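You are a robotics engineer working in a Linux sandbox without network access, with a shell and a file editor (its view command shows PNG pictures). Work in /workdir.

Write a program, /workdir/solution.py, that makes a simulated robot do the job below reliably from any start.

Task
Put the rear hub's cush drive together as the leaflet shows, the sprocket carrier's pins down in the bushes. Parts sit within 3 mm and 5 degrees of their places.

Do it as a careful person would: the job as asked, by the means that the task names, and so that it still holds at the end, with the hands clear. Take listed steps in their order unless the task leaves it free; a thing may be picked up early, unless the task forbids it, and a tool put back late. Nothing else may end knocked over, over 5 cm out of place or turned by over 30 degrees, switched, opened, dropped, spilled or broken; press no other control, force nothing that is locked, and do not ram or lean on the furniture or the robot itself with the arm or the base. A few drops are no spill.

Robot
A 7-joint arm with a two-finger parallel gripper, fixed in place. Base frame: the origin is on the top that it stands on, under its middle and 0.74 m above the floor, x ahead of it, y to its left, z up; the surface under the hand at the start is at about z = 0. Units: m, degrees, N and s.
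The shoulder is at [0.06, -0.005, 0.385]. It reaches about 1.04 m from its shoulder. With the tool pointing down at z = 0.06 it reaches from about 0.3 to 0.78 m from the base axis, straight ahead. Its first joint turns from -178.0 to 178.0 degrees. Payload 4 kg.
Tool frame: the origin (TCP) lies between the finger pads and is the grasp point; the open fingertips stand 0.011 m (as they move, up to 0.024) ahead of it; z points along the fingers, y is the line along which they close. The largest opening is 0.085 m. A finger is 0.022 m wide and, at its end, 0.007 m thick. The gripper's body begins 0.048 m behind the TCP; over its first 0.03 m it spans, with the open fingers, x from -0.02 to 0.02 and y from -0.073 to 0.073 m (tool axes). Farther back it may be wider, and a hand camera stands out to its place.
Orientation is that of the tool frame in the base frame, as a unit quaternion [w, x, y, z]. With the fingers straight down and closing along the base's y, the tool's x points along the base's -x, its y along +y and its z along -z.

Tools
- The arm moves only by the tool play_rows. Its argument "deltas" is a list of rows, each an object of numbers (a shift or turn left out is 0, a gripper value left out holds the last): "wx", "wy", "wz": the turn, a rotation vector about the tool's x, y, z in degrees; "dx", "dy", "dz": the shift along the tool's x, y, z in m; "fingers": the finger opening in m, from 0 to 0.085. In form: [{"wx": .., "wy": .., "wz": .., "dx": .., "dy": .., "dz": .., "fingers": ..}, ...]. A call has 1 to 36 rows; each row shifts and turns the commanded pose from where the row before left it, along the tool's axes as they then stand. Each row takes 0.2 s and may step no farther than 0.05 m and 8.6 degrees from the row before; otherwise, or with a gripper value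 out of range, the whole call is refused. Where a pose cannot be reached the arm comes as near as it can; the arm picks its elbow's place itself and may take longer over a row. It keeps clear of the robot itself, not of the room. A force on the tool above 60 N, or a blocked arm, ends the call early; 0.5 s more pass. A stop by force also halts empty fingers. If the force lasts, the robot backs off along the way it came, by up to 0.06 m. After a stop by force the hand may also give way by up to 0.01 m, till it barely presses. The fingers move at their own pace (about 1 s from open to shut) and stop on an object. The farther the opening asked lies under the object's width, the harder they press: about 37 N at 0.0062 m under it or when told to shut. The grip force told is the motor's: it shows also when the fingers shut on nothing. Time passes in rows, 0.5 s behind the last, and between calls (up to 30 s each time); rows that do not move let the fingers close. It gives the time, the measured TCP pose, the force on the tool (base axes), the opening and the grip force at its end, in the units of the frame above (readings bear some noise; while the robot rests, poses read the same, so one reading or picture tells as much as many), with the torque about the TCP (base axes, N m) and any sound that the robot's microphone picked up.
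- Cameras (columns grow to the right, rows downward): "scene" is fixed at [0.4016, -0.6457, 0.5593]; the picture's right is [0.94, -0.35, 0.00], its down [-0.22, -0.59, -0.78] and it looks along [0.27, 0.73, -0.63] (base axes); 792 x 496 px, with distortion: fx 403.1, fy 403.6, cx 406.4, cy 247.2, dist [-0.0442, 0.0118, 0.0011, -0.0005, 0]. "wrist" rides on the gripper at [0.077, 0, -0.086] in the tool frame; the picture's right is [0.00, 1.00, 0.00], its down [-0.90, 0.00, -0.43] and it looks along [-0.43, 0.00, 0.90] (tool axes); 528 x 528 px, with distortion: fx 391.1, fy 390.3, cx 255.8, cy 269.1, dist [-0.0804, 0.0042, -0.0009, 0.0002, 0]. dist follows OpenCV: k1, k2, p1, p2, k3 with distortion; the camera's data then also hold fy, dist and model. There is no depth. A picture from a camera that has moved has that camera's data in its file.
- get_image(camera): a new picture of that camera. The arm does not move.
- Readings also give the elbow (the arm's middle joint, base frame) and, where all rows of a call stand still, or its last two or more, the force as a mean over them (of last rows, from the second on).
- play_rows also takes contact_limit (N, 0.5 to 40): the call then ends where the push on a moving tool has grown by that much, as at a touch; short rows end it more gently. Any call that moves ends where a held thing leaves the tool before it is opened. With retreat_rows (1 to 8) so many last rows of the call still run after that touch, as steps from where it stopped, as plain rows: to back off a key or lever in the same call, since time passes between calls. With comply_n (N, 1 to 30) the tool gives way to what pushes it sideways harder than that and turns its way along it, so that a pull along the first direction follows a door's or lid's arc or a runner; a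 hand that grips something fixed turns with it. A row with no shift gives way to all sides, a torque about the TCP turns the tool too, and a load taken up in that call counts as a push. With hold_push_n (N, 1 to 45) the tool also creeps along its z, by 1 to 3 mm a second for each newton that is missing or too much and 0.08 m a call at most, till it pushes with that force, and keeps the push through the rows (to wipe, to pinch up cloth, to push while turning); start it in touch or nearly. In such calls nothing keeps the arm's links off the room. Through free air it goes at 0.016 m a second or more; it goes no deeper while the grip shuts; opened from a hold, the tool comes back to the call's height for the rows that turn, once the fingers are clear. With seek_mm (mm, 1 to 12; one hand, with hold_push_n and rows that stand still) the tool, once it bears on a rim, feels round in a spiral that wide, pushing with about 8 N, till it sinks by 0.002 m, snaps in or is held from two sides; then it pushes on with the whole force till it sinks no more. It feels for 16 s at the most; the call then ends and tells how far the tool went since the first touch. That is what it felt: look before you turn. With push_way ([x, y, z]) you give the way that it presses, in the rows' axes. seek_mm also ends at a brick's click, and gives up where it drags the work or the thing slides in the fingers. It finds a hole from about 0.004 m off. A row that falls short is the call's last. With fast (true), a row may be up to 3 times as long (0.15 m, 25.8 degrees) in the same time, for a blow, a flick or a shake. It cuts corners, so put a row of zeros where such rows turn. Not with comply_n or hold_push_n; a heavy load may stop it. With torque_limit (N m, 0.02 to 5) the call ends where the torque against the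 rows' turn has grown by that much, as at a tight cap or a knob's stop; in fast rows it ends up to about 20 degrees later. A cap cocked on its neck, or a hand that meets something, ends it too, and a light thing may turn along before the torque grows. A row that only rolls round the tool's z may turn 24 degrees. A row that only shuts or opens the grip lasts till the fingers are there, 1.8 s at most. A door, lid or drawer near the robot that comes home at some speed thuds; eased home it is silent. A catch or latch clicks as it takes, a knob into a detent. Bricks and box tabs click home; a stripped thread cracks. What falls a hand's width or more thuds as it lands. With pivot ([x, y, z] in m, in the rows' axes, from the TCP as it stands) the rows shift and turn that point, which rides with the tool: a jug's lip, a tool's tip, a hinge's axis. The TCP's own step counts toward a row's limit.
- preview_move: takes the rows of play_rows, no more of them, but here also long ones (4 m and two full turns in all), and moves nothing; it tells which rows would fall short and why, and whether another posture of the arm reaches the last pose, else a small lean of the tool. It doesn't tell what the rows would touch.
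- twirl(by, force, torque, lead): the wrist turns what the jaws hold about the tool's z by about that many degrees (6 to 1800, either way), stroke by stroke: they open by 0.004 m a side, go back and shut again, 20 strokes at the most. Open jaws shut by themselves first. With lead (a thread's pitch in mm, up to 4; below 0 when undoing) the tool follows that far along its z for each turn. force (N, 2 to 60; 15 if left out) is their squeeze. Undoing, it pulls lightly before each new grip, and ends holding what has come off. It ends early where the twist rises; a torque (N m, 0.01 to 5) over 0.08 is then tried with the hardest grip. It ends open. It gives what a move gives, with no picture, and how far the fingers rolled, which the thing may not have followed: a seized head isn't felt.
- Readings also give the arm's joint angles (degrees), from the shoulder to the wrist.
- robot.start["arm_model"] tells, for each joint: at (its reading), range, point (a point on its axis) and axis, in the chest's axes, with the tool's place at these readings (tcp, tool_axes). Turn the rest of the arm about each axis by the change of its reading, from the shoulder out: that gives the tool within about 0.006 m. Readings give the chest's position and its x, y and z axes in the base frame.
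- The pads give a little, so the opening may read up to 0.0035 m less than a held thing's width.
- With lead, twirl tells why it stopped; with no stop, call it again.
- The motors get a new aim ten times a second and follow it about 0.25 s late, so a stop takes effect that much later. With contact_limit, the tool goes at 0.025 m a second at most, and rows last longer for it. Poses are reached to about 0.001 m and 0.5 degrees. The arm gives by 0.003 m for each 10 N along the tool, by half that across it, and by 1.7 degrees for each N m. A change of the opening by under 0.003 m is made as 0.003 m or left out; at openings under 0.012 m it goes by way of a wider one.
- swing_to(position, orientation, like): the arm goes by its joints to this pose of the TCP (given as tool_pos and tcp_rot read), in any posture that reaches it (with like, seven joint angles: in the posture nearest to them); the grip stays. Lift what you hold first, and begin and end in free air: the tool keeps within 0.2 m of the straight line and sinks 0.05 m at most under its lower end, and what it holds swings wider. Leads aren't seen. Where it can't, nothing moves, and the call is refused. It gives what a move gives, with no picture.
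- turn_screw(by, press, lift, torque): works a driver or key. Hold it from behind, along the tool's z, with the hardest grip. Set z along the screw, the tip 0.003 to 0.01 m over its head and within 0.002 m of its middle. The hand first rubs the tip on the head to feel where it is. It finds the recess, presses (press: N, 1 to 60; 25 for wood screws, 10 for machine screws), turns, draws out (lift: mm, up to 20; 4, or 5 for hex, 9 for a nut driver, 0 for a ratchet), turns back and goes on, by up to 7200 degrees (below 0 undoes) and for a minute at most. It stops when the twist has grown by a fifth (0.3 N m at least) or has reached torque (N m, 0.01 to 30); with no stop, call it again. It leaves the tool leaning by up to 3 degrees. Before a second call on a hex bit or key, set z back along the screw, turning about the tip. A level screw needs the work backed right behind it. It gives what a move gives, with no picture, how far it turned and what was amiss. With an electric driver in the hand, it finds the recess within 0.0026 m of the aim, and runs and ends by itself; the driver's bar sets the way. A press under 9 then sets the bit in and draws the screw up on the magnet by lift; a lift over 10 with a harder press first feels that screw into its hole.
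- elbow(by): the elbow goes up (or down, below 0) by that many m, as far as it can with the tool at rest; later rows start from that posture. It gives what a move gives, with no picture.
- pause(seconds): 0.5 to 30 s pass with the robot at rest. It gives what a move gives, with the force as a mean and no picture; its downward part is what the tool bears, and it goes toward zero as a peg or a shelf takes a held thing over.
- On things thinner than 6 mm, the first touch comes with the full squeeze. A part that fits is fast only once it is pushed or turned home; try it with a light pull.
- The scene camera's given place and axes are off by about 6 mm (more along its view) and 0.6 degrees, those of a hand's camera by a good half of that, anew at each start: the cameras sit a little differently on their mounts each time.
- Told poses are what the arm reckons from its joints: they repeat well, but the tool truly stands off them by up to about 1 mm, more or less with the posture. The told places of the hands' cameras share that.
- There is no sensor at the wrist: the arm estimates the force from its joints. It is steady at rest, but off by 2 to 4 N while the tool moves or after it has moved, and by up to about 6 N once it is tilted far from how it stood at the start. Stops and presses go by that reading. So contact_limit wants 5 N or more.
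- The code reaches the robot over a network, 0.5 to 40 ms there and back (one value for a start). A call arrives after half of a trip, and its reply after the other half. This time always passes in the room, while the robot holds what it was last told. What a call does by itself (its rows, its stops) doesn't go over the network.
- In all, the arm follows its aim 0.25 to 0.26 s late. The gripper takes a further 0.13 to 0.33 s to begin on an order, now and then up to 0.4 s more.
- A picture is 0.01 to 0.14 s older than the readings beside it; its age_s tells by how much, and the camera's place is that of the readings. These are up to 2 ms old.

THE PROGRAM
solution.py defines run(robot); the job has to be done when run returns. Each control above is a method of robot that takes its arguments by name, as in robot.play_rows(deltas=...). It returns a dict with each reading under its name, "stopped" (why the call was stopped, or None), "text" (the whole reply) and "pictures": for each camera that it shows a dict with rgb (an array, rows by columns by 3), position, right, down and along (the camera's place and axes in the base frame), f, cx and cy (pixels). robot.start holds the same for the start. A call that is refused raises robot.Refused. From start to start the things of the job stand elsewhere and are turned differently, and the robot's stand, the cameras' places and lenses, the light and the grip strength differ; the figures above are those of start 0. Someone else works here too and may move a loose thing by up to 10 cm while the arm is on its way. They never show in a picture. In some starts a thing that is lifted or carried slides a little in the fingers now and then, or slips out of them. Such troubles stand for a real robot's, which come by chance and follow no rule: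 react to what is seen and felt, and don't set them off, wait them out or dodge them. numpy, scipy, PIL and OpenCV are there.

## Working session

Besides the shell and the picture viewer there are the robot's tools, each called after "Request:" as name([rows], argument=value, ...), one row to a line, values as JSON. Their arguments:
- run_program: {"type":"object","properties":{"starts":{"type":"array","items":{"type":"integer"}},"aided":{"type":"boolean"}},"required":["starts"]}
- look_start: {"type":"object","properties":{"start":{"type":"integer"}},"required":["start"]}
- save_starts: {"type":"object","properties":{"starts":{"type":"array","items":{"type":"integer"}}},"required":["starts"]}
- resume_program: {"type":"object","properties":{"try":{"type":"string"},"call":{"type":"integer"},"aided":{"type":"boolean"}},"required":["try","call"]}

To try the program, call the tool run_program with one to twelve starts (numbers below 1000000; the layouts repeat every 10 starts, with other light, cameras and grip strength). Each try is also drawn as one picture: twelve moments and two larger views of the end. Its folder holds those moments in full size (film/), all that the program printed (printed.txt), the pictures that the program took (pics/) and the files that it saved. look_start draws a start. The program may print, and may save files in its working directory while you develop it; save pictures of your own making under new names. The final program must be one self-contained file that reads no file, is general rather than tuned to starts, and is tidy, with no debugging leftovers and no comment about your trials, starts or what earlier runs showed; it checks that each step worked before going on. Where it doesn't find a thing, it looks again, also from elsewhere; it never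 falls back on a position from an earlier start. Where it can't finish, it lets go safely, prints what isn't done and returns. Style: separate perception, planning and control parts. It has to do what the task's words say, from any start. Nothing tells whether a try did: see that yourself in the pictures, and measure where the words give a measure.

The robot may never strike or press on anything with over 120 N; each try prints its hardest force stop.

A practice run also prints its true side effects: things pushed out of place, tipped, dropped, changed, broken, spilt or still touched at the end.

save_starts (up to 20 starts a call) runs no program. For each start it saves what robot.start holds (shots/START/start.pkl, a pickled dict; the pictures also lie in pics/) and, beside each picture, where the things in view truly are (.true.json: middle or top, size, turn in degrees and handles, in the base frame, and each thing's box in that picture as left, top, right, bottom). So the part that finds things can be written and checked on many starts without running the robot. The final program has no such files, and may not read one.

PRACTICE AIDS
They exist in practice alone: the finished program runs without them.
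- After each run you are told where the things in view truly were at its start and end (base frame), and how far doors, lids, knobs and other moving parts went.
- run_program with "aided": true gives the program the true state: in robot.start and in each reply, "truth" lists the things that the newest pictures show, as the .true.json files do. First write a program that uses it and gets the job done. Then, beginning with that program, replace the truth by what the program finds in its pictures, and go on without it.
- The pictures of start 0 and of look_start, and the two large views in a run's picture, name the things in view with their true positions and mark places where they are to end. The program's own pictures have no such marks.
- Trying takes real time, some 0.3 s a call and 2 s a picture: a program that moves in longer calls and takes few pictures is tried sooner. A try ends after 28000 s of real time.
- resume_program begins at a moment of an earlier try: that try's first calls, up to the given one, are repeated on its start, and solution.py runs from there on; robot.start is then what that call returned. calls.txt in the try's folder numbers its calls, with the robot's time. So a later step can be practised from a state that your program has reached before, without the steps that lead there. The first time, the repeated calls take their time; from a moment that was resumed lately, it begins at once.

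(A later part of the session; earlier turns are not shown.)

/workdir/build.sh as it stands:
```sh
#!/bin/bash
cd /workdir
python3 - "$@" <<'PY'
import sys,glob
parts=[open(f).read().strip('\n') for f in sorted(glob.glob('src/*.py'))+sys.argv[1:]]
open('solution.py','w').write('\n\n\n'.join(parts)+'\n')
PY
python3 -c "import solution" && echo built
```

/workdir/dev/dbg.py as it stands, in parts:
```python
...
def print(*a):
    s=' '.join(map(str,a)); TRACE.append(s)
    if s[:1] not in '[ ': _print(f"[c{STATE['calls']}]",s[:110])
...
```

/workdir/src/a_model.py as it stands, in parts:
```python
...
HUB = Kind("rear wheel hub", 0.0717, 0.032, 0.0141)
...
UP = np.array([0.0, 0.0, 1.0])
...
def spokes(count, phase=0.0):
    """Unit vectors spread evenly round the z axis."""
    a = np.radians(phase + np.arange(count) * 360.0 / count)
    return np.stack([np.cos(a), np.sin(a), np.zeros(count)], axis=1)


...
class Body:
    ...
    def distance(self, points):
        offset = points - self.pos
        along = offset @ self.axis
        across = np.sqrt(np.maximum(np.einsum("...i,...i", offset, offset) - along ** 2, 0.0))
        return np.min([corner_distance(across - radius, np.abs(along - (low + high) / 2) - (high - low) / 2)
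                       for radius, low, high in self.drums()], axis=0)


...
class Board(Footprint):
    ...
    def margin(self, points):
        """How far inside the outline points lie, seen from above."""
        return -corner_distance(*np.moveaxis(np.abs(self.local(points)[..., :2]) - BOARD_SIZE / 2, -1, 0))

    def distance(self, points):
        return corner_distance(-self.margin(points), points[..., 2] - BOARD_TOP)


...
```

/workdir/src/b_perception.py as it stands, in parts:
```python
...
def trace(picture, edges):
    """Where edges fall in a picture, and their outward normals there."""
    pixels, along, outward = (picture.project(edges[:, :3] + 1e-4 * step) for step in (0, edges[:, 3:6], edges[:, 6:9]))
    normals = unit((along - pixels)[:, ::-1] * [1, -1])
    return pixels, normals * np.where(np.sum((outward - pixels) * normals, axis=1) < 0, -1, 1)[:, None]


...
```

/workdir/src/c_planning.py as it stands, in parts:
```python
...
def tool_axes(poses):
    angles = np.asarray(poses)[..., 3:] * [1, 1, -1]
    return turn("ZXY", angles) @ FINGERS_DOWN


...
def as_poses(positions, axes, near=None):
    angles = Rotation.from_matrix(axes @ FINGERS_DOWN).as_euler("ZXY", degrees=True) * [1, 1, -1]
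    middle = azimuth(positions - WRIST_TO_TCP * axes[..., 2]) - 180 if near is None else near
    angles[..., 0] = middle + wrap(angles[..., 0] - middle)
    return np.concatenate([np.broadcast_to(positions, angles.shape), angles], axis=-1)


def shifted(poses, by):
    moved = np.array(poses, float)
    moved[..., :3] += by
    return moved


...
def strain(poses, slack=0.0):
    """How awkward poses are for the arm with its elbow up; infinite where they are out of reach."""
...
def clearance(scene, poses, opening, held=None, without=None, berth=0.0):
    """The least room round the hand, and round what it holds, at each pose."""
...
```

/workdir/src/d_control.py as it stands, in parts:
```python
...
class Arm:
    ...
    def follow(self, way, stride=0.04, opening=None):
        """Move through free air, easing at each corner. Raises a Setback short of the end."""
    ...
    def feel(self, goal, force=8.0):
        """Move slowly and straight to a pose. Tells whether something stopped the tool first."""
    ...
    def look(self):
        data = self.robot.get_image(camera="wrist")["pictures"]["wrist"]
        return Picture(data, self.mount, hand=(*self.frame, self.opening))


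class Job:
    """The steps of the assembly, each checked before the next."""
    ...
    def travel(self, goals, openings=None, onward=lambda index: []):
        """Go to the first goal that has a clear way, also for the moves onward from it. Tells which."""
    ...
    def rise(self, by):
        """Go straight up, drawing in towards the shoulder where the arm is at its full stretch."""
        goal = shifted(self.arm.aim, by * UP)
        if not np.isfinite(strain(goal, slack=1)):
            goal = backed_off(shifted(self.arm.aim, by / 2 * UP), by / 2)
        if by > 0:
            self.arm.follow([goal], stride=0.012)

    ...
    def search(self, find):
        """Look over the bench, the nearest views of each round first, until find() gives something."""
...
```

Request:
run_program(starts=[638,648,658,640,641,642,643,645,646,647], aided=true)

```text
start 638: the program ran to its end; ended at 461 s after 244 calls; force stops 0; side effects: none; picture: runs/019_start638/film.png
truly, at the start (base frame, m): brass distance tube middle [0.354, 0.614, 0.013], turned 90.0 degrees; cush bush middle [0.019, 0.692, 0.015], turned 88.0 degrees; cush bush middle [0.182, 0.567, 0.027], turned -55.0 degrees; cush bush middle [0.121, 0.71, 0.027], turned -111.0 degrees; cush bush middle [0.114, 0.601, 0.027], turned -25.0 degrees; cush bush middle [0.265, 0.64, 0.027], turned -90.0 degrees; sprocket carrier middle [0.242, 0.151, 0.036], turned 106.0 degrees; black axle spacer middle [0.354, 0.335, 0.015], turned 89.0 degrees; rear wheel hub middle [0.155, 0.43, 0.028], turned -90.0 degrees; rear hub board middle [0.19, 0.43, 0.006], turned -90.0 degrees
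truly, at the end (base frame, m): brass distance tube middle [0.155, 0.43, 0.043], turned 67.0 degrees; sprocket carrier middle [0.156, 0.429, 0.061], turned 126.0 degrees; black axle spacer middle [0.156, 0.429, 0.08], turned -71.0 degrees; rear wheel hub middle [0.155, 0.43, 0.028], turned -90.0 degrees; rear hub board middle [0.19, 0.43, 0.006], turned -90.0 degrees; cush drive leaflet middle [0.472, 0.43, 0.133], turned -90.0 degrees
[c244] The cush drive is together.
[c244] real 612 cpu 70 pictures 57

start 648: the program ran to its end; ended at 458 s after 245 calls; force stops 0; side effects: none; picture: runs/019_start648/film.png
truly, at the start (base frame, m): brass distance tube middle [0.354, 0.614, 0.013], turned 90.0 degrees; cush bush middle [0.019, 0.692, 0.015], turned 88.0 degrees; cush bush middle [0.182, 0.567, 0.027], turned -55.0 degrees; cush bush middle [0.121, 0.71, 0.027], turned -111.0 degrees; cush bush middle [0.114, 0.601, 0.027], turned -25.0 degrees; cush bush middle [0.265, 0.64, 0.027], turned -90.0 degrees; sprocket carrier middle [0.242, 0.151, 0.036], turned 106.0 degrees; black axle spacer middle [0.354, 0.335, 0.015], turned 89.0 degrees; rear wheel hub middle [0.155, 0.43, 0.028], turned -90.0 degrees; rear hub board middle [0.19, 0.43, 0.006], turned -90.0 degrees
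truly, at the end (base frame, m): brass distance tube middle [0.155, 0.43, 0.043], turned 67.0 degrees; sprocket carrier middle [0.155, 0.431, 0.061], turned 126.0 degrees; black axle spacer middle [0.155, 0.43, 0.08], turned -52.0 degrees; rear wheel hub middle [0.155, 0.43, 0.028], turned -90.0 degrees; rear hub board middle [0.19, 0.43, 0.006], turned -90.0 degrees; cush drive leaflet middle [0.472, 0.43, 0.133], turned -90.0 degrees
[c245] The cush drive is together.
[c245] real 608 cpu 70 pictures 57

start 658: the program ran to its end; ended at 550 s after 312 calls; force stops 0; side effects: none; picture: runs/019_start658/film.png
truly, at the start (base frame, m): brass distance tube middle [0.354, 0.614, 0.013], turned 90.0 degrees; cush bush middle [0.019, 0.692, 0.015], turned 88.0 degrees; cush bush middle [0.182, 0.567, 0.027], turned -54.0 degrees; cush bush middle [0.121, 0.71, 0.027], turned -111.0 degrees; cush bush middle [0.114, 0.601, 0.027], turned -24.0 degrees; cush bush middle [0.265, 0.64, 0.027], turned -90.0 degrees; sprocket carrier middle [0.242, 0.151, 0.036], turned 106.0 degrees; black axle spacer middle [0.354, 0.335, 0.015], turned 89.0 degrees; rear wheel hub middle [0.155, 0.43, 0.028], turned -90.0 degrees; rear hub board middle [0.19, 0.43, 0.006], turned -90.0 degrees; cush drive leaflet middle [0.472, 0.43, 0.133], turned -90.0 degrees
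truly, at the end (base frame, m): brass distance tube middle [0.155, 0.43, 0.043], turned 68.0 degrees; sprocket carrier middle [0.155, 0.43, 0.061], turned 126.0 degrees; black axle spacer middle [0.155, 0.43, 0.08], turned -52.0 degrees; rear wheel hub middle [0.155, 0.43, 0.028], turned -90.0 degrees; rear hub board middle [0.19, 0.43, 0.006], turned -90.0 degrees; cush drive leaflet middle [0.472, 0.43, 0.133], turned -90.0 degrees
[c129] Looking again: the arm stopped short (stopped in row 9: the held thing left the tool; the commanded pose is no
[c142] Looking again: the arm stopped short (stopped in row 8: the held thing left the tool; the commanded pose is no
[c155] Looking again: the arm stopped short (stopped in row 9: the held thing left the tool; the commanded pose is no
[c167] Looking again: the cush bush is not between the fingers.
[c181] Looking again: the arm stopped short (stopped in row 7: the held thing left the tool; the commanded pose is no
[c311] The cush drive is together.
[c311] real 703 cpu 93 pictures 72

start 640: the program ran to its end; ended at 430 s after 260 calls; force stops 0; side effects: none; picture: runs/019_start640/film.png
truly, at the start (base frame, m): brass distance tube middle [0.349, 0.428, 0.031], turned -15.0 degrees; cush bush middle [0.292, 0.606, 0.027], turned -107.0 degrees; cush bush middle [0.12, 0.656, 0.027], turned 82.0 degrees; cush bush middle [0.238, 0.651, 0.027], turned 81.0 degrees; cush bush middle [0.148, 0.516, 0.027], turned 43.0 degrees; cush bush middle [0.354, 0.597, 0.027], turned -16.0 degrees; sprocket carrier middle [0.287, 0.148, 0.037], turned -171.0 degrees; black axle spacer middle [0.336, 0.476, 0.03], turned -90.0 degrees; rear wheel hub middle [0.205, 0.38, 0.028], turned -90.0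 degrees; rear hub board middle [0.24, 0.38, 0.006], turned -90.0 degrees; cush drive leaflet middle [0.513, 0.372, 0.133], turned -91.0 degrees
truly, at the end (base frame, m): brass distance tube middle [0.205, 0.38, 0.043], turned -15.0 degrees; sprocket carrier middle [0.205, 0.38, 0.061], turned -162.0 degrees; black axle spacer middle [0.205, 0.381, 0.08], turned -84.0 degrees; rear wheel hub middle [0.205, 0.38, 0.028], turned -90.0 degrees; rear hub board middle [0.24, 0.38, 0.006], turned -90.0 degrees; cush drive leaflet middle [0.513, 0.372, 0.133], turned -91.0 degrees
[c39] Looking again: the brass distance tube is not between the fingers.
[c83] Looking again: the arm stopped short (stopped in row 6: the held thing left the tool; the commanded pose is no
[c136] Looking again: the arm stopped short (stopped in row 12: the held thing left the tool; the commanded pose is n
[c149] Looking again: the arm stopped short (stopped in row 8: the held thing left the tool; the commanded pose is no
[c194] Looking again: the arm stopped short (stopped in row 7: the held thing left the tool; the commanded pose is no
[c207] Looking again: the arm stopped short (stopped in row 9: the held thing left the tool; the commanded pose is no
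[c238] Looking again: the arm stopped short (stopped in row 6: the held thing left the tool; the commanded pose is no
[c260] The cush drive is together.
[c260] real 594 cpu 75 pictures 65

start 641: the program ran to its end; ended at 333 s after 188 calls; force stops 0; side effects: none; picture: runs/019_start641/film.png
truly, at the start (base frame, m): brass distance tube middle [0.402, 0.596, 0.031], turned -109.0 degrees; cush bush middle [0.224, 0.635, 0.027], turned -112.0 degrees; cush bush middle [0.465, 0.703, 0.015], turned -88.0 degrees; cush bush middle [0.211, 0.704, 0.027], turned -132.0 degrees; cush bush middle [0.176, 0.565, 0.027], turned 112.0 degrees; cush bush middle [0.365, 0.64, 0.027], turned -90.0 degrees; sprocket carrier middle [0.315, 0.209, 0.037], turned -172.0 degrees; black axle spacer middle [0.336, 0.578, 0.03], turned -8.0 degrees; rear wheel hub middle [0.255, 0.43, 0.028], turned -90.0 degrees; rear hub board middle [0.29, 0.43, 0.006], turned -90.0 degrees
truly, at the end (base frame, m): brass distance tube middle [0.255, 0.43, 0.043], turned -109.0 degrees; cush bush middle [0.217, 0.457, 0.039], turned -90.0 degrees; sprocket carrier middle [0.256, 0.43, 0.061], turned -162.0 degrees; black axle spacer middle [0.256, 0.43, 0.08], turned -8.0 degrees; rear wheel hub middle [0.255, 0.43, 0.028], turned -90.0 degrees; rear hub board middle [0.29, 0.43, 0.006], turned -90.0 degrees; cush drive leaflet middle [0.56, 0.456, 0.133], turned -89.0 degrees
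[c188] The cush drive is together.
[c188] real 496 cpu 55 pictures 48

start 642: the program ran to its end; ended at 451 s after 266 calls; force stops 0; side effects: none; picture: runs/019_start642/film.png
truly, at the start (base frame, m): brass distance tube middle [0.382, 0.534, 0.031], turned 87.0 degrees; cush bush middle [0.057, 0.529, 0.015], turned 93.0 degrees; cush bush middle [0.066, 0.696, 0.015], turned -89.0 degrees; cush bush middle [0.419, 0.704, 0.015], turned 87.0 degrees; cush bush middle [0.192, 0.59, 0.027], turned 101.0 degrees; cush bush middle [0.263, 0.651, 0.027], turned 27.0 degrees; sprocket carrier middle [0.24, 0.23, 0.037], turned -90.0 degrees; black axle spacer middle [0.366, 0.285, 0.03], turned -126.0 degrees; rear wheel hub middle [0.205, 0.43, 0.028], turned -90.0 degrees; rear hub board middle [0.24, 0.43, 0.006], turned -90.0 degrees
truly, at the end (base frame, m): brass distance tube middle [0.205, 0.43, 0.043], turned 86.0 degrees; sprocket carrier middle [0.205, 0.431, 0.061], turned -90.0 degrees; black axle spacer middle [0.205, 0.431, 0.08], turned -127.0 degrees; rear wheel hub middle [0.205, 0.43, 0.028], turned -90.0 degrees; rear hub board middle [0.24, 0.43, 0.006], turned -90.0 degrees; cush drive leaflet middle [0.513, 0.42, 0.133], turned -90.0 degrees
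[c56] Looking again: the arm stopped short (stopped in row 7: the held thing left the tool; the commanded pose is no
[c84] Looking again: the cush bush is not between the fingers.
[c215] Looking again: the arm stopped short (stopped in row 10: the held thing left the tool; the commanded pose is n
[c244] Looking again: the arm stopped short (stopped in row 5: the held thing left the tool; the commanded pose is no
[c266] The cush drive is together.
[c266] real 624 cpu 76 pictures 65

start 643: the program ran to its end; ended at 428 s after 228 calls; force stops 0; side effects: none; picture: runs/019_start643/film.png
truly, at the start (base frame, m): brass distance tube middle [0.454, 0.377, 0.013], turned 90.0 degrees; cush bush middle [0.308, 0.753, 0.015], turned -179.0 degrees; cush bush middle [0.191, 0.604, 0.027], turned -117.0 degrees; cush bush middle [0.377, 0.692, 0.027], turned 123.0 degrees; cush bush middle [0.123, 0.55, 0.015], turned 90.0 degrees; cush bush middle [0.365, 0.64, 0.027], turned -90.0 degrees; sprocket carrier middle [0.377, 0.191, 0.037], turned 177.0 degrees; black axle spacer middle [0.382, 0.373, 0.03], turned 25.0 degrees; rear wheel hub middle [0.255, 0.43, 0.028], turned -90.0 degrees; rear hub board middle [0.29, 0.43, 0.006], turned -90.0 degrees; cush drive leaflet middle [0.571, 0.43, 0.133], turned -90.0 degrees
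truly, at the end (base frame, m): brass distance tube middle [0.255, 0.43, 0.043], turned -55.0 degrees; cush bush middle [0.27, 0.385, 0.039], turned -102.0 degrees; cush bush middle [0.217, 0.458, 0.039], turned 153.0 degrees; sprocket carrier middle [0.256, 0.43, 0.061], turned -162.0 degrees; black axle spacer middle [0.256, 0.431, 0.08], turned 24.0 degrees; rear wheel hub middle [0.255, 0.43, 0.028], turned -90.0 degrees; rear hub board middle [0.29, 0.43, 0.006], turned -90.0 degrees; cush drive leaflet middle [0.571, 0.43, 0.133], turned -90.0 degrees
[c228] The cush drive is together.
[c228] real 586 cpu 70 pictures 54

start 645: the program ran to its end; ended at 351 s after 193 calls; force stops 0; side effects: none; picture: runs/019_start645/film.png
truly, at the start (base frame, m): brass distance tube middle [0.371, 0.343, 0.031], turned -37.0 degrees; cush bush middle [0.242, 0.575, 0.027], turned 162.0 degrees; cush bush middle [0.145, 0.566, 0.027], turned 149.0 degrees; cush bush middle [0.235, 0.702, 0.027], turned 93.0 degrees; cush bush middle [0.306, 0.759, 0.015], turned -177.0 degrees; cush bush middle [0.292, 0.647, 0.027], turned 66.0 degrees; sprocket carrier middle [0.24, 0.23, 0.037], turned -90.0 degrees; black axle spacer middle [0.38, 0.617, 0.03], turned -45.0 degrees; cush drive leaflet middle [0.517, 0.43, 0.133], turned -90.0 degrees; rear wheel hub middle [0.205, 0.43, 0.028], turned -90.0 degrees; rear hub board middle [0.24, 0.43, 0.006], turned -90.0 degrees
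truly, at the end (base frame, m): brass distance tube middle [0.205, 0.43, 0.043], turned -37.0 degrees; cush bush middle [0.22, 0.385, 0.039], turned -101.0 degrees; sprocket carrier middle [0.206, 0.43, 0.061], turned -90.0 degrees; black axle spacer middle [0.205, 0.43, 0.08], turned -45.0 degrees; rear wheel hub middle [0.205, 0.43, 0.028], turned -90.0 degrees; rear hub board middle [0.24, 0.43, 0.006], turned -90.0 degrees; cush drive leaflet middle [0.517, 0.43, 0.133], turned -90.0 degrees
[c193] The cush drive is together.
[c193] real 531 cpu 63 pictures 48

start 646: the program ran to its end; ended at 326 s after 183 calls; force stops 0; side effects: none; picture: runs/019_start646/film.png
truly, at the start (base frame, m): brass distance tube middle [0.379, 0.323, 0.031], turned -134.0 degrees; cush bush middle [0.165, 0.521, 0.027], turned -126.0 degrees; cush bush middle [0.124, 0.654, 0.015], turned 89.0 degrees; cush bush middle [0.228, 0.642, 0.027], turned -9.0 degrees; cush bush middle [0.325, 0.607, 0.027], turned 107.0 degrees; cush bush middle [0.316, 0.522, 0.027], turned 106.0 degrees; sprocket carrier middle [0.29, 0.18, 0.037], turned -90.0 degrees; black axle spacer middle [0.416, 0.389, 0.03], turned 141.0 degrees; cush drive leaflet middle [0.564, 0.389, 0.133], turned -89.0 degrees; rear wheel hub middle [0.255, 0.38, 0.028], turned -90.0 degrees; rear hub board middle [0.29, 0.38, 0.006], turned -90.0 degrees
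truly, at the end (base frame, m): brass distance tube middle [0.255, 0.38, 0.043], turned -134.0 degrees; cush bush middle [0.217, 0.408, 0.039], turned 107.0 degrees; sprocket carrier middle [0.255, 0.38, 0.061], turned -90.0 degrees; black axle spacer middle [0.255, 0.38, 0.08], turned 141.0 degrees; rear wheel hub middle [0.255, 0.38, 0.028], turned -90.0 degrees; rear hub board middle [0.29, 0.38, 0.006], turned -90.0 degrees; cush drive leaflet middle [0.564, 0.389, 0.133], turned -89.0 degrees
[c183] The cush drive is together.
[c183] real 501 cpu 68 pictures 47

start 647: the program ran to its end; ended at 334 s after 195 calls; force stops 0; side effects: none; picture: runs/019_start647/film.png
truly, at the start (base frame, m): brass distance tube middle [0.311, 0.344, 0.031], turned 32.0 degrees; cush bush middle [0.189, 0.709, 0.027], turned 78.0 degrees; cush bush middle [0.088, 0.695, 0.027], turned 150.0 degrees; cush bush middle [0.158, 0.602, 0.027], turned -178.0 degrees; cush bush middle [0.254, 0.809, 0.015], turned -3.0 degrees; cush bush middle [0.265, 0.69, 0.027], turned -90.0 degrees; sprocket carrier middle [0.19, 0.28, 0.037], turned -90.0 degrees; black axle spacer middle [0.316, 0.452, 0.03], turned -80.0 degrees; cush drive leaflet middle [0.459, 0.507, 0.133], turned -91.0 degrees; rear hub board middle [0.19, 0.48, 0.006], turned -90.0 degrees; rear wheel hub middle [0.155, 0.48, 0.028], turned -90.0 degrees
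truly, at the end (base frame, m): brass distance tube middle [0.155, 0.48, 0.043], turned 34.0 degrees; sprocket carrier middle [0.156, 0.48, 0.061], turned -90.0 degrees; black axle spacer middle [0.156, 0.48, 0.08], turned -80.0 degrees; rear wheel hub middle [0.155, 0.48, 0.028], turned -90.0 degrees; rear hub board middle [0.19, 0.48, 0.006], turned -90.0 degrees; cush drive leaflet middle [0.459, 0.507, 0.133], turned -91.0 degrees
[c40] Looking again: the arm stopped short (stopped in row 5: the held thing left the tool; the commanded pose is no
[c195] The cush drive is together.
[c195] real 520 cpu 63 pictures 50
```

```bash
cd /workdir && cp -r src backup/src_019 && python3 - <<'E'
import glob,re
for r in sorted(glob.glob('runs/019_*')):
    T=open(r+'/trace.txt').read().split('\n'); out=[]
    for i,l in enumerate(T):
        m=re.search(r'insert (\d)',l)
        if m:
            s=''
            for x in T[i+1:]:
                if x.startswith('[') or x.startswith('Look'): break
                if 'play_rows' in x: s+='S' if 'force on the tool changed' in x else 'K' if 'sank' in x or 'felt' in x else 'x' if 'left the tool' in x else '.'
            out.append(m.group(1)+s)
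    print(r[-3:],' '.join(out))
E
cat > dev/push.py <<'E'
# ---------------- hub shoves (development only) ----------------
PRNG=None; SHOVED=set()
_confirm=Job.confirm
def confirm(self,indices):
    global PRNG
    _confirm(self,indices)
    s=self.scene; n=len(s.filled)
    if PRNG is None: PRNG=np.random.default_rng(int(abs(self.arm.mount[0]*1e9)))
    if n in SHOVED or n==8 or PRNG.random()>[0,.6,.3,.5,.3,.3,.7,.8][n]: return
    SHOVED.add(n)
    for _ in range(200):
        a=PRNG.uniform(0,360); d=spokes(1,a)[0]; by=PRNG.choice([PRNG.uniform(.005,.012),PRNG.uniform(.012,.05)])
        new=s.hub.pos+by*d; p=s.hub.pos*[1,1,0]-.108*d+.056*UP
        pose=as_poses(p,tool_axes(np.array([0,0,0,a+PRNG.choice([0,180]),0,0.])))
        if s.board.margin(new)>.088 and np.linalg.norm(new[:2]-s.board.xy)<.075 and all(b.distance(new)>.1 for b in s.loose) and np.isfinite(strain(pose)) and clearance(s,pose,0.002).min()>.003: break
    else: return
    self.travel([shifted(pose,.06*UP)],[0.0]); self.arm.follow([pose],stride=.012)
    self.arm.feel(shifted(pose,(by+.108-.011-(.079 if n==7 else .0717))*d),force=38)
    self.arm.follow([shifted(self.arm.aim,-.01*d)],stride=.012); self.rise(.09); self.arm.look()
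    print('SHOVE',n,np.round(by*d*1e3).tolist(),'was',np.round(s.hub.pos*1e3).tolist(),[(t['centre'],t['yaw']) for t in STATE['truth'] if t['name']==HUB.name])
Job.confirm=confirm
E
./build.sh dev/dbg.py dev/push.py
```

```text
638 0. 1. 2. 3S. 4. 5. 6S 7.
640 0S 1. 2. 3. 4x 4. 5. 6. 7x 7.
641 0. 1. 2. 3. 4. 5. 6S 7.
642 0. 1. 2. 3. 4. 5. 6x 6S 7.
643 0. 1. 2. 3. 4. 5. 6S 7.
645 0. 1. 2. 3. 4. 5. 6S 7.
646 0. 1. 2. 3. 4. 5. 6S 7.
647 0. 1. 2. 3. 4. 5. 6S 7.
648 0. 1. 2. 3. 4. 5. 6S 7.
658 0. 1. 2. 3. 4x 4. 5. 6S 7.
built
```

Request:
run_program(starts=[650,651,655,656,657], aided=true)

```text
start 650: the program ran to its end; ended at 401 s after 223 calls; force stops 0; side effects: none; picture: runs/020_start650/film.png
truly, at the start (base frame, m): brass distance tube middle [0.349, 0.428, 0.031], turned -15.0 degrees; cush bush middle [0.292, 0.606, 0.027], turned -107.0 degrees; cush bush middle [0.12, 0.656, 0.027], turned 82.0 degrees; cush bush middle [0.238, 0.651, 0.027], turned 81.0 degrees; cush bush middle [0.148, 0.516, 0.027], turned 43.0 degrees; cush bush middle [0.354, 0.597, 0.027], turned -16.0 degrees; sprocket carrier middle [0.287, 0.148, 0.037], turned -171.0 degrees; black axle spacer middle [0.336, 0.476, 0.03], turned -90.0 degrees; cush drive leaflet middle [0.513, 0.372, 0.133], turned -91.0 degrees; rear hub board middle [0.24, 0.38, 0.006], turned -90.0 degrees; rear wheel hub middle [0.205, 0.38, 0.028], turned -90.0 degrees
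truly, at the end (base frame, m): brass distance tube middle [0.209, 0.377, 0.043], turned -14.0 degrees; sprocket carrier middle [0.209, 0.377, 0.061], turned -161.0 degrees; black axle spacer middle [0.209, 0.377, 0.08], turned -89.0 degrees; rear wheel hub middle [0.21, 0.377, 0.028], turned -90.0 degrees; rear hub board middle [0.24, 0.38, 0.006], turned -90.0 degrees; cush drive leaflet middle [0.513, 0.372, 0.133], turned -91.0 degrees
[c142] Looking again: the arm stopped short (out of reach).
[c188] Looking again: the arm stopped short (out of reach).
[c223] The cush drive is together.
[c223] real 464 cpu 92 pictures 58

start 651: the program ran to its end; ended at 402 s after 229 calls; force stops 0; side effects: none; picture: runs/020_start651/film.png
truly, at the start (base frame, m): brass distance tube middle [0.402, 0.596, 0.031], turned -109.0 degrees; cush bush middle [0.224, 0.635, 0.027], turned -112.0 degrees; cush bush middle [0.465, 0.703, 0.015], turned -88.0 degrees; cush bush middle [0.211, 0.704, 0.027], turned -132.0 degrees; cush bush middle [0.176, 0.565, 0.027], turned 112.0 degrees; cush bush middle [0.365, 0.64, 0.027], turned -90.0 degrees; sprocket carrier middle [0.315, 0.209, 0.037], turned -171.0 degrees; black axle spacer middle [0.336, 0.578, 0.03], turned -8.0 degrees; orange t-shirt middle [0.353, -0.102, 0.035], its own corners (two of the hem, then the upper outer ends) [[0.348, -0.183, 0.002], [0.33, -0.107, 0.001], [0.451, -0.086, 0.001], [0.28, -0.163, 0.003]], the middle of its top edge [0.406, -0.01, 0.002], 17% lying open; cush drive leaflet middle [0.56, 0.456, 0.133], turned -89.0 degrees; rear hub board middle [0.29, 0.43, 0.006], turned -90.0 degrees; rear wheel hub middle [0.255, 0.43, 0.028], turned -90.0 degrees
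truly, at the end (base frame, m): brass distance tube middle [0.257, 0.428, 0.043], turned -109.0 degrees; sprocket carrier middle [0.257, 0.428, 0.061], turned -162.0 degrees; black axle spacer middle [0.258, 0.428, 0.08], turned -8.0 degrees; rear wheel hub middle [0.257, 0.428, 0.028], turned -90.0 degrees; rear hub board middle [0.29, 0.43, 0.006], turned -90.0 degrees; cush drive leaflet middle [0.56, 0.456, 0.133], turned -89.0 degrees
[c72] Looking again: the arm stopped short (out of reach).
[c196] Looking again: the arm stopped short (out of reach).
[c229] The cush drive is together.
[c229] real 457 cpu 85 pictures 58

start 655: the program ran to its end; ended at 459 s after 241 calls; force stops 0; side effects: none; picture: runs/020_start655/film.png
truly, at the start (base frame, m): brass distance tube middle [0.371, 0.343, 0.031], turned -37.0 degrees; cush bush middle [0.242, 0.575, 0.027], turned 162.0 degrees; cush bush middle [0.145, 0.566, 0.027], turned 149.0 degrees; cush bush middle [0.235, 0.702, 0.027], turned 93.0 degrees; cush bush middle [0.306, 0.759, 0.015], turned -177.0 degrees; cush bush middle [0.292, 0.647, 0.027], turned 66.0 degrees; sprocket carrier middle [0.24, 0.23, 0.037], turned -90.0 degrees; black axle spacer middle [0.38, 0.617, 0.03], turned -45.0 degrees; cush drive leaflet middle [0.517, 0.43, 0.133], turned -90.0 degrees; rear hub board middle [0.24, 0.43, 0.006], turned -90.0 degrees; rear wheel hub middle [0.205, 0.43, 0.028], turned -90.0 degrees
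truly, at the end (base frame, m): brass distance tube middle [0.223, 0.435, 0.043], turned -36.0 degrees; sprocket carrier middle [0.224, 0.435, 0.061], turned -90.0 degrees; black axle spacer middle [0.223, 0.435, 0.08], turned -44.0 degrees; rear wheel hub middle [0.223, 0.435, 0.028], turned -90.0 degrees; rear hub board middle [0.24, 0.43, 0.006], turned -90.0 degrees; cush drive leaflet middle [0.517, 0.43, 0.133], turned -90.0 degrees
[c50] Looking again: the arm stopped short (out of reach).
[c208] Looking again: the arm stopped short (out of reach).
[c241] The cush drive is together.
[c241] real 536 cpu 108 pictures 60

start 656: the program ran to its end; ended at 1630 s after 1011 calls; force stops 0; side effects: none; picture: runs/020_start656/film.png
truly, at the start (base frame, m): brass distance tube middle [0.379, 0.323, 0.031], turned -134.0 degrees; cush bush middle [0.165, 0.521, 0.027], turned -126.0 degrees; cush bush middle [0.124, 0.654, 0.015], turned 89.0 degrees; cush bush middle [0.228, 0.642, 0.027], turned -9.0 degrees; cush bush middle [0.325, 0.607, 0.027], turned 107.0 degrees; cush bush middle [0.316, 0.522, 0.027], turned 106.0 degrees; sprocket carrier middle [0.29, 0.18, 0.037], turned -90.0 degrees; black axle spacer middle [0.416, 0.389, 0.03], turned 141.0 degrees; rear wheel hub middle [0.255, 0.38, 0.028], turned -90.0 degrees
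truly, at the end (base frame, m): brass distance tube middle [0.255, 0.372, 0.043], turned -133.0 degrees; cush bush middle [0.217, 0.343, 0.039], turned 52.0 degrees; cush bush middle [0.27, 0.327, 0.039], turned 66.0 degrees; cush bush middle [0.216, 0.399, 0.039], turned -7.0 degrees; cush bush middle [0.269, 0.417, 0.039], turned 153.0 degrees; cush bush middle [0.302, 0.373, 0.039], turned 106.0 degrees; sprocket carrier middle [0.29, 0.18, 0.037], turned -90.0 degrees; black axle spacer middle [0.416, 0.389, 0.03], turned 141.0 degrees; orange t-shirt middle [0.353, -0.152, 0.035], its own corners (two of the hem, then the upper outer ends) [[0.348, -0.233, 0.002], [0.33, -0.157, 0.001], [0.451, -0.136, 0.001], [0.28, -0.213, 0.003]], the middle of its top edge [0.406, -0.06, 0.002], 17% lying open
[c52] SHOVE 1 [7.0, -2.0, 0.0] was [256.0, 381.0, 28.0] [([0.259, 0.379, 0.028], -90.0)]
[c81] Looking again: the arm stopped short (stopped in row 8: the held thing left the tool; the commanded pose is no
[c133] SHOVE 3 [34.0, -20.0, 0.0] was [260.0, 379.0, 28.0] [([0.291, 0.362, 0.028], -89.0)]
[c144] Looking again: the rear wheel hub is not where it was.
[c199] Looking again: the arm stopped short (out of reach).
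[c264] Looking again: the arm stopped short (out of reach).
[c380] Looking again: no sprocket carrier was found that can be grasped.
[c452] Looking again: no sprocket carrier was found that can be grasped.
[c522] Looking again: no sprocket carrier was found that can be grasped.
[c584] Looking again: no sprocket carrier was found that can be grasped.
[c670] Looking again: no sprocket carrier was found that can be grasped.
[c727] Looking again: no sprocket carrier was found that can be grasped.
[c798] Looking again: no sprocket carrier was found that can be grasped.
[c864] Looking again: no sprocket carrier was found that can be grasped.
[c926] Looking again: no sprocket carrier was found that can be grasped.
[c1010] Looking again: no sprocket carrier was found that can be grasped.
[c1011] Not done. Still to fit: sprocket carrier, black axle spacer.
[c1011] real 1993 cpu 418 pictures 284

start 657: the program ran to its end; ended at 353 s after 203 calls; force stops 0; side effects: none; picture: runs/020_start657/film.png
truly, at the start (base frame, m): brass distance tube middle [0.311, 0.344, 0.031], turned 32.0 degrees; cush bush middle [0.189, 0.709, 0.027], turned 78.0 degrees; cush bush middle [0.088, 0.695, 0.027], turned 150.0 degrees; cush bush middle [0.158, 0.602, 0.027], turned -178.0 degrees; cush bush middle [0.254, 0.809, 0.015], turned -3.0 degrees; cush bush middle [0.265, 0.69, 0.027], turned -90.0 degrees; sprocket carrier middle [0.19, 0.28, 0.037], turned -90.0 degrees; black axle spacer middle [0.316, 0.452, 0.03], turned -80.0 degrees; cush drive leaflet middle [0.459, 0.507, 0.133], turned -91.0 degrees; rear hub board middle [0.19, 0.48, 0.006], turned -90.0 degrees; rear wheel hub middle [0.155, 0.48, 0.028], turned -90.0 degrees
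truly, at the end (base frame, m): brass distance tube middle [0.15, 0.472, 0.043], turned 31.0 degrees; sprocket carrier middle [0.149, 0.471, 0.061], turned -91.0 degrees; black axle spacer middle [0.15, 0.471, 0.08], turned -82.0 degrees; rear wheel hub middle [0.15, 0.472, 0.028], turned -91.0 degrees; rear hub board middle [0.19, 0.48, 0.006], turned -90.0 degrees; cush drive leaflet middle [0.459, 0.507, 0.133], turned -91.0 degrees
[c170] Looking again: the arm stopped short (out of reach).
[c203] The cush drive is together.
[c203] real 406 cpu 65 pictures 52
```

```bash
cd /workdir; ls; ls runs | tail -30; cat runs/020_start656/trace.txt | tail -120
```

```text
backup
build.sh
dev
pics
runs
shots
solution.py
src
start0
016_start528
016_start529
017_start630
017_start631
017_start632
017_start633
017_start634
017_start635
017_start636
017_start637
017_start638
017_start639
018_start631
018_start636
018_start638
019_start638
019_start640
019_start641
019_start642
019_start643
019_start645
019_start646
019_start647
019_start648
019_start658
020_start650
020_start651
020_start655
020_start656
020_start657
       swing_to tcp [0.4795, 0.022, 0.3602] F [-0.2, 0.5, -0.8] w 0.0851 E 0.786 J [1, 18, -2, 94, 0, 68, 0] 
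      observe 3 [0, 1, 2, 3, 4, 5] [] FALSE ['bush[207.6, 402.5, 27.0]t0.0']
      observe 3 [0, 1, 2, 3, 4, 5] [] FALSE ['bush[207.6, 402.5, 27.0]t0.0']
      observe 3 [0, 1, 2, 3, 4, 5] [] FALSE ['bush[207.6, 402.5, 27.0]t0.0']
      observe 3 [0, 1, 2, 3, 4, 5] [] FALSE ['bush[207.6, 402.5, 27.0]t0.0']
      observe 3 [0, 1, 2, 3, 4, 5] [] FALSE ['bush[207.6, 402.5, 27.0]t0.0']
      observe 3 [0, 1, 2, 3, 4, 5] [] FALSE ['bush[207.6, 402.5, 27.0]t0.0']
      observe 3 [0, 1, 2, 3, 4, 5] [] FALSE ['bush[207.6, 402.5, 27.0]t0.0']
      observe 3 [0, 1, 2, 3, 4, 5] [] FALSE ['bush[207.6, 402.5, 27.0]t0.0']
      observe 3 [0, 1, 2, 3, 4, 5] [] FALSE ['bush[207.6, 402.5, 27.0]t0.0']
      observe 3 [0, 1, 2, 3, 4, 5] [] FALSE ['bush[207.6, 402.5, 27.0]t0.0']
      observe 3 [0, 1, 2, 3, 4, 5] [] FALSE ['bush[207.6, 402.5, 27.0]t0.0']
      observe 3 [0, 1, 2, 3, 4, 5] [] FALSE ['bush[207.6, 402.5, 27.0]t0.0']
      observe 3 [0, 1, 2, 3, 4, 5] [] FALSE ['bush[207.6, 402.5, 27.0]t0.0']
      observe 3 [0, 1, 2, 3, 4, 5] [] FALSE ['bush[207.6, 402.5, 27.0]t0.0']
      observe 3 [0, 1, 2, 3, 4, 5] [] FALSE ['bush[207.6, 402.5, 27.0]t0.0']
      observe 3 [0, 1, 2, 3, 4, 5] [] FALSE ['bush[207.6, 402.5, 27.0]t0.0']
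      observe 3 [0, 1, 2, 3, 4, 5] [] FALSE ['bush[207.6, 402.5, 27.0]t0.0']
      observe 3 [0, 1, 2, 3, 4, 5] [] FALSE ['bush[207.6, 402.5, 27.0]t0.0']
      preview: would fall short: row 2 (row 2: the arm would meet the robot's body; short by 0.026 m and 6.0 degrees; no clear posture reaches th
      preview: would fall short: row 2 (row 2: the arm would meet the robot's body; short by 0.025 m and 4.0 degrees; no clear posture reaches th
      preview: would fall short: row 3 (row 3: the arm would meet the robot's body; short by 0.023 m and 7.0 degrees; no clear posture reaches th
      preview: would fall short: row 4 (row 4: the arm would meet the robot's body; short by 0.024 m and 8.0 degrees; no clear posture reaches th
      observe 3 [0, 1, 2, 3, 4, 5] [] FALSE ['bush[207.6, 402.5, 27.0]t0.0']
      observe 3 [0, 1, 2, 3, 4, 5] [] FALSE ['bush[207.6, 402.5, 27.0]t0.0']
      observe 3 [0, 1, 2, 3, 4, 5] [] FALSE ['bush[207.6, 402.5, 27.0]t0.0']
Looking again: no sprocket carrier was found that can be grasped.
[1335s c798] recover
      observe 3 [0, 1, 2, 3, 4, 5] [] FALSE ['bush[207.6, 402.5, 27.0]t0.0']
      observe 3 [0, 1, 2, 3, 4, 5] [] FALSE ['bush[207.6, 402.5, 27.0]t0.0']
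      observe 3 [0, 1, 2, 3, 4, 5] [] FALSE ['bush[207.6, 402.5, 27.0]t0.0']
      observe 3 [0, 1, 2, 3, 4, 5] [] FALSE ['bush[207.6, 402.5, 27.0]t0.0']
      observe 3 [0, 1, 2, 3, 4, 5] [] FALSE ['bush[207.6, 402.5, 27.0]t0.0']
      observe 3 [0, 1, 2, 3, 4, 5] [] FALSE ['bush[207.6, 402.5, 27.0]t0.0']
      observe 3 [0, 1, 2, 3, 4, 5] [] FALSE ['bush[207.6, 402.5, 27.0]t0.0']
      observe 3 [0, 1, 2, 3, 4, 5] [] FALSE ['bush[207.6, 402.5, 27.0]t0.0']
      observe 3 [0, 1, 2, 3, 4, 5] [] FALSE ['bush[207.6, 402.5, 27.0]t0.0']
      observe 3 [0, 1, 2, 3, 4, 5] [] FALSE ['bush[207.6, 402.5, 27.0]t0.0']
      observe 3 [0, 1, 2, 3, 4, 5] [] FALSE ['bush[207.6, 402.5, 27.0]t0.0']
      observe 3 [0, 1, 2, 3, 4, 5] [] FALSE ['bush[207.6, 402.5, 27.0]t0.0']
      observe 3 [0, 1, 2, 3, 4, 5] [] FALSE ['bush[207.6, 402.5, 27.0]t0.0']
       elbow tcp [0.0678, 0.678, 0.1806] F [2.4, -1.5, -1.1] w 0.0851 E 0.6369 J [70, 53, -8, 82, -53, 36, 103] 
      observe 3 [0, 1, 2, 3, 4, 5] [] FALSE ['bush[207.6, 402.5, 27.0]t0.0']
      observe 3 [0, 1, 2, 3, 4, 5] [] FALSE ['bush[207.6, 402.5, 27.0]t0.0']
      observe 3 [0, 1, 2, 3, 4, 5] [] FALSE ['bush[207.6, 402.5, 27.0]t0.0']
       elbow tcp [0.49, 0.6796, 0.1809] F [0.1, -0.5, -2.3] w 0.0851 E 0.598 J [71, 59, 20, 68, -12, 16, -11] 
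      observe 3 [0, 1, 2, 3, 4, 5] [] FALSE ['bush[207.6, 402.5, 27.0]t0.0']
       elbow tcp [0.5308, 0.0125, 0.1953] F [2.1, -1.6, -3.5] w 0.0851 E 0.719 J [-32, 38, -20, 112, -41, 30, 112] 
      observe 3 [0, 1, 2, 3, 4, 5] [] FALSE ['bush[207.6, 402.5, 27.0]t0.0']
      observe 3 [0, 1, 2, 3, 4, 5] [] FALSE ['bush[207.6, 402.5, 27.0]t0.0']
      observe 3 [0, 1, 2, 3, 4, 5] [] FALSE ['bush[207.6, 402.5, 27.0]t0.0']
      observe 3 [0, 1, 2, 3, 4, 5] [] FALSE ['bush[207.6, 402.5, 27.0]t0.0']
Looking again: no sprocket carrier was found that can be grasped.
[1433s c864] recover
      observe 3 [0, 1, 2, 3, 4, 5] [] FALSE ['bush[207.6, 402.5, 27.0]t0.0']
      observe 3 [0, 1, 2, 3, 4, 5] [] FALSE ['bush[207.6, 402.5, 27.0]t0.0']
      observe 3 [0, 1, 2, 3, 4, 5] [] FALSE ['bush[207.6, 402.5, 27.0]t0.0']
      observe 3 [0, 1, 2, 3, 4, 5] [] FALSE ['bush[207.6, 402.5, 27.0]t0.0']
      observe 3 [0, 1, 2, 3, 4, 5] [] FALSE ['bush[207.6, 402.5, 27.0]t0.0']
      observe 3 [0, 1, 2, 3, 4, 5] [] FALSE ['bush[207.6, 402.5, 27.0]t0.0']
      observe 3 [0, 1, 2, 3, 4, 5] [] FALSE ['bush[207.6, 402.5, 27.0]t0.0']
      observe 3 [0, 1, 2, 3, 4, 5] [] FALSE ['bush[207.6, 402.5, 27.0]t0.0']
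      observe 3 [0, 1, 2, 3, 4, 5] [] FALSE ['bush[207.6, 402.5, 27.0]t0.0']
      observe 3 [0, 1, 2, 3, 4, 5] [] FALSE ['bush[207.6, 402.5, 27.0]t0.0']
      observe 3 [0, 1, 2, 3, 4, 5] [] FALSE ['bush[207.6, 402.5, 27.0]t0.0']
      observe 3 [0, 1, 2, 3, 4, 5] [] FALSE ['bush[207.6, 402.5, 27.0]t0.0']
      observe 3 [0, 1, 2, 3, 4, 5] [] FALSE ['bush[207.6, 402.5, 27.0]t0.0']
      observe 3 [0, 1, 2, 3, 4, 5] [] FALSE ['bush[207.6, 402.5, 27.0]t0.0']
      observe 3 [0, 1, 2, 3, 4, 5] [] FALSE ['bush[207.6, 402.5, 27.0]t0.0']
      observe 3 [0, 1, 2, 3, 4, 5] [] FALSE ['bush[207.6, 402.5, 27.0]t0.0']
      observe 3 [0, 1, 2, 3, 4, 5] [] FALSE ['bush[207.6, 402.5, 27.0]t0.0']
      observe 3 [0, 1, 2, 3, 4, 5] [] FALSE ['bush[207.6, 402.5, 27.0]t0.0']
       elbow tcp [0.5685, -0.1041, 0.1974] F [0.9, 0.0, -1.7] w 0.0851 E 0.707 J [-40, 40, -16, 104, -39, 33, 106] 
      observe 3 [0, 1, 2, 3, 4, 5] [] FALSE ['bush[207.6, 402.5, 27.0]t0.0']
       elbow tcp [0.5151, 0.6042, 0.1811] F [0.8, -1.7, -1.3] w 0.0851 E 0.6 J [59, 59, -12, 68, -115, -44, 86] 
      observe 3 [0, 1, 2, 3, 4, 5] [] FALSE ['bush[207.6, 402.5, 27.0]t0.0']
Looking again: no sprocket carrier was found that can be grasped.
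[1520s c926] recover
[1520s c926]  straighten_arm
       swing_to tcp [0.2809, 0.3577, 0.3595] F [-0.3, 1.9, -1.5] w 0.0851 E 0.785 J [57, 18, -1, 94, 0, 68, 0] 
      observe 3 [0, 1, 2, 3, 4, 5] [] FALSE ['bush[207.6, 402.5, 27.0]t0.0']
      observe 3 [0, 1, 2, 3, 4, 5] [] FALSE ['bush[207.6, 402.5, 27.0]t0.0']
      observe 3 [0, 1, 2, 3, 4, 5] [] FALSE ['bush[207.6, 402.5, 27.0]t0.0']
      observe 3 [0, 1, 2, 3, 4, 5] [] FALSE ['bush[207.6, 402.5, 27.0]t0.0']
      observe 3 [0, 1, 2, 3, 4, 5] [] FALSE ['bush[207.6, 402.5, 27.0]t0.0']
      observe 3 [0, 1, 2, 3, 4, 5] [] FALSE ['bush[207.6, 402.5, 27.0]t0.0']
      observe 3 [0, 1, 2, 3, 4, 5] [] FALSE ['bush[207.6, 402.5, 27.0]t0.0']
      observe 3 [0, 1, 2, 3, 4, 5] [] FALSE ['bush[207.6, 402.5, 27.0]t0.0']
      observe 3 [0, 1, 2, 3, 4, 5] [] FALSE ['bush[207.6, 402.5, 27.0]t0.0']
      observe 3 [0, 1, 2, 3, 4, 5] [] FALSE ['bush[207.6, 402.5, 27.0]t0.0']
      observe 3 [0, 1, 2, 3, 4, 5] [] FALSE ['bush[207.6, 402.5, 27.0]t0.0']
      observe 3 [0, 1, 2, 3, 4, 5] [] FALSE ['bush[207.6, 402.5, 27.0]t0.0']
      observe 3 [0, 1, 2, 3, 4, 5] [] FALSE ['bush[207.6, 402.5, 27.0]t0.0']
      observe 3 [0, 1, 2, 3, 4, 5] [] FALSE ['bush[207.6, 402.5, 27.0]t0.0']
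       elbow tcp [0.0186, 0.7363, 0.1797] F [1.4, -0.1, -3.7] w 0.0851 E 0.6052 J [74, 59, -12, 70, -40, 35, 86] 
      observe 3 [0, 1, 2, 3, 4, 5] [] FALSE ['bush[207.6, 402.5, 27.0]t0.0']
      observe 3 [0, 1, 2, 3, 4, 5] [] FALSE ['bush[207.6, 402.5, 27.0]t0.0']
      observe 3 [0, 1, 2, 3, 4, 5] [] FALSE ['bush[207.6, 402.5, 27.0]t0.0']
      observe 3 [0, 1, 2, 3, 4, 5] [] FALSE ['bush[207.6, 402.5, 27.0]t0.0']
      observe 3 [0, 1, 2, 3, 4, 5] [] FALSE ['bush[207.6, 402.5, 27.0]t0.0']
      observe 3 [0, 1, 2, 3, 4, 5] [] FALSE ['bush[207.6, 402.5, 27.0]t0.0']
      preview: would fall short: row 3 (row 3: the arm would meet the robot's body; short by 0.072 m and 0.0 degrees; no clear posture reaches th
      preview: would fall short: row 3 (row 3: the arm would meet the robot's body; short by 0.055 m and 0.0 degrees; no clear posture reaches th
      preview: would fall short: row 3 (row 3: the arm would meet the robot's body; short by 0.069 m and 0.0 degrees; no clear posture reaches th
      preview: would fall short: row 4 (row 4: the arm would meet the robot's body; short by 0.054 m and 0.0 degrees; no clear posture reaches th
      preview: would fall short: row 4 (row 4: the arm would meet the robot's body; short by 0.121 m and 0.0 degrees; no clear posture reaches th
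      preview: would fall short: row 4 (row 4: the arm would meet the robot's body; short by 0.121 m and 0.0 degrees; no clear posture reaches th
      preview: would fall short: row 5 (row 5: the arm would meet the robot's body; short by 0.125 m and 0.0 degrees; no clear posture reaches th
      preview: would fall short: row 4 (row 4: the arm would meet the robot's body; short by 0.111 m and 0.0 degrees; no clear posture reaches th
      preview: would fall short: row 3 (row 3: the arm would meet the robot's body; short by 0.072 m and 0.0 degrees; no clear posture reaches th
      preview: would fall short: row 3 (row 3: the arm would meet the robot's body; short by 0.055 m and 0.0 degrees; no clear posture reaches th
      preview: would fall short: row 3 (row 3: the arm would meet the robot's body; short by 0.069 m and 0.0 degrees; no clear posture reaches th
      preview: would fall short: row 4 (row 4: the arm would meet the robot's body; short by 0.054 m and 0.0 degrees; no clear posture reaches th
      preview: would fall short: row 4 (row 4: the arm would meet the robot's body; short by 0.121 m and 0.0 degrees; no clear posture reaches th
      preview: would fall short: row 4 (row 4: the arm would meet the robot's body; short by 0.121 m and 0.0 degrees; no clear posture reaches th
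      preview: would fall short: row 5 (row 5: the arm would meet the robot's body; short by 0.125 m and 0.0 degrees; no clear posture reaches th
      preview: would fall short: row 4 (row 4: the arm would meet the robot's body; short by 0.111 m and 0.0 degrees; no clear posture reaches th
Looking again: no sprocket carrier was found that can be grasped.
[1626s c1010] withdraw
Not done. Still to fit: sprocket carrier, black axle spacer.
```

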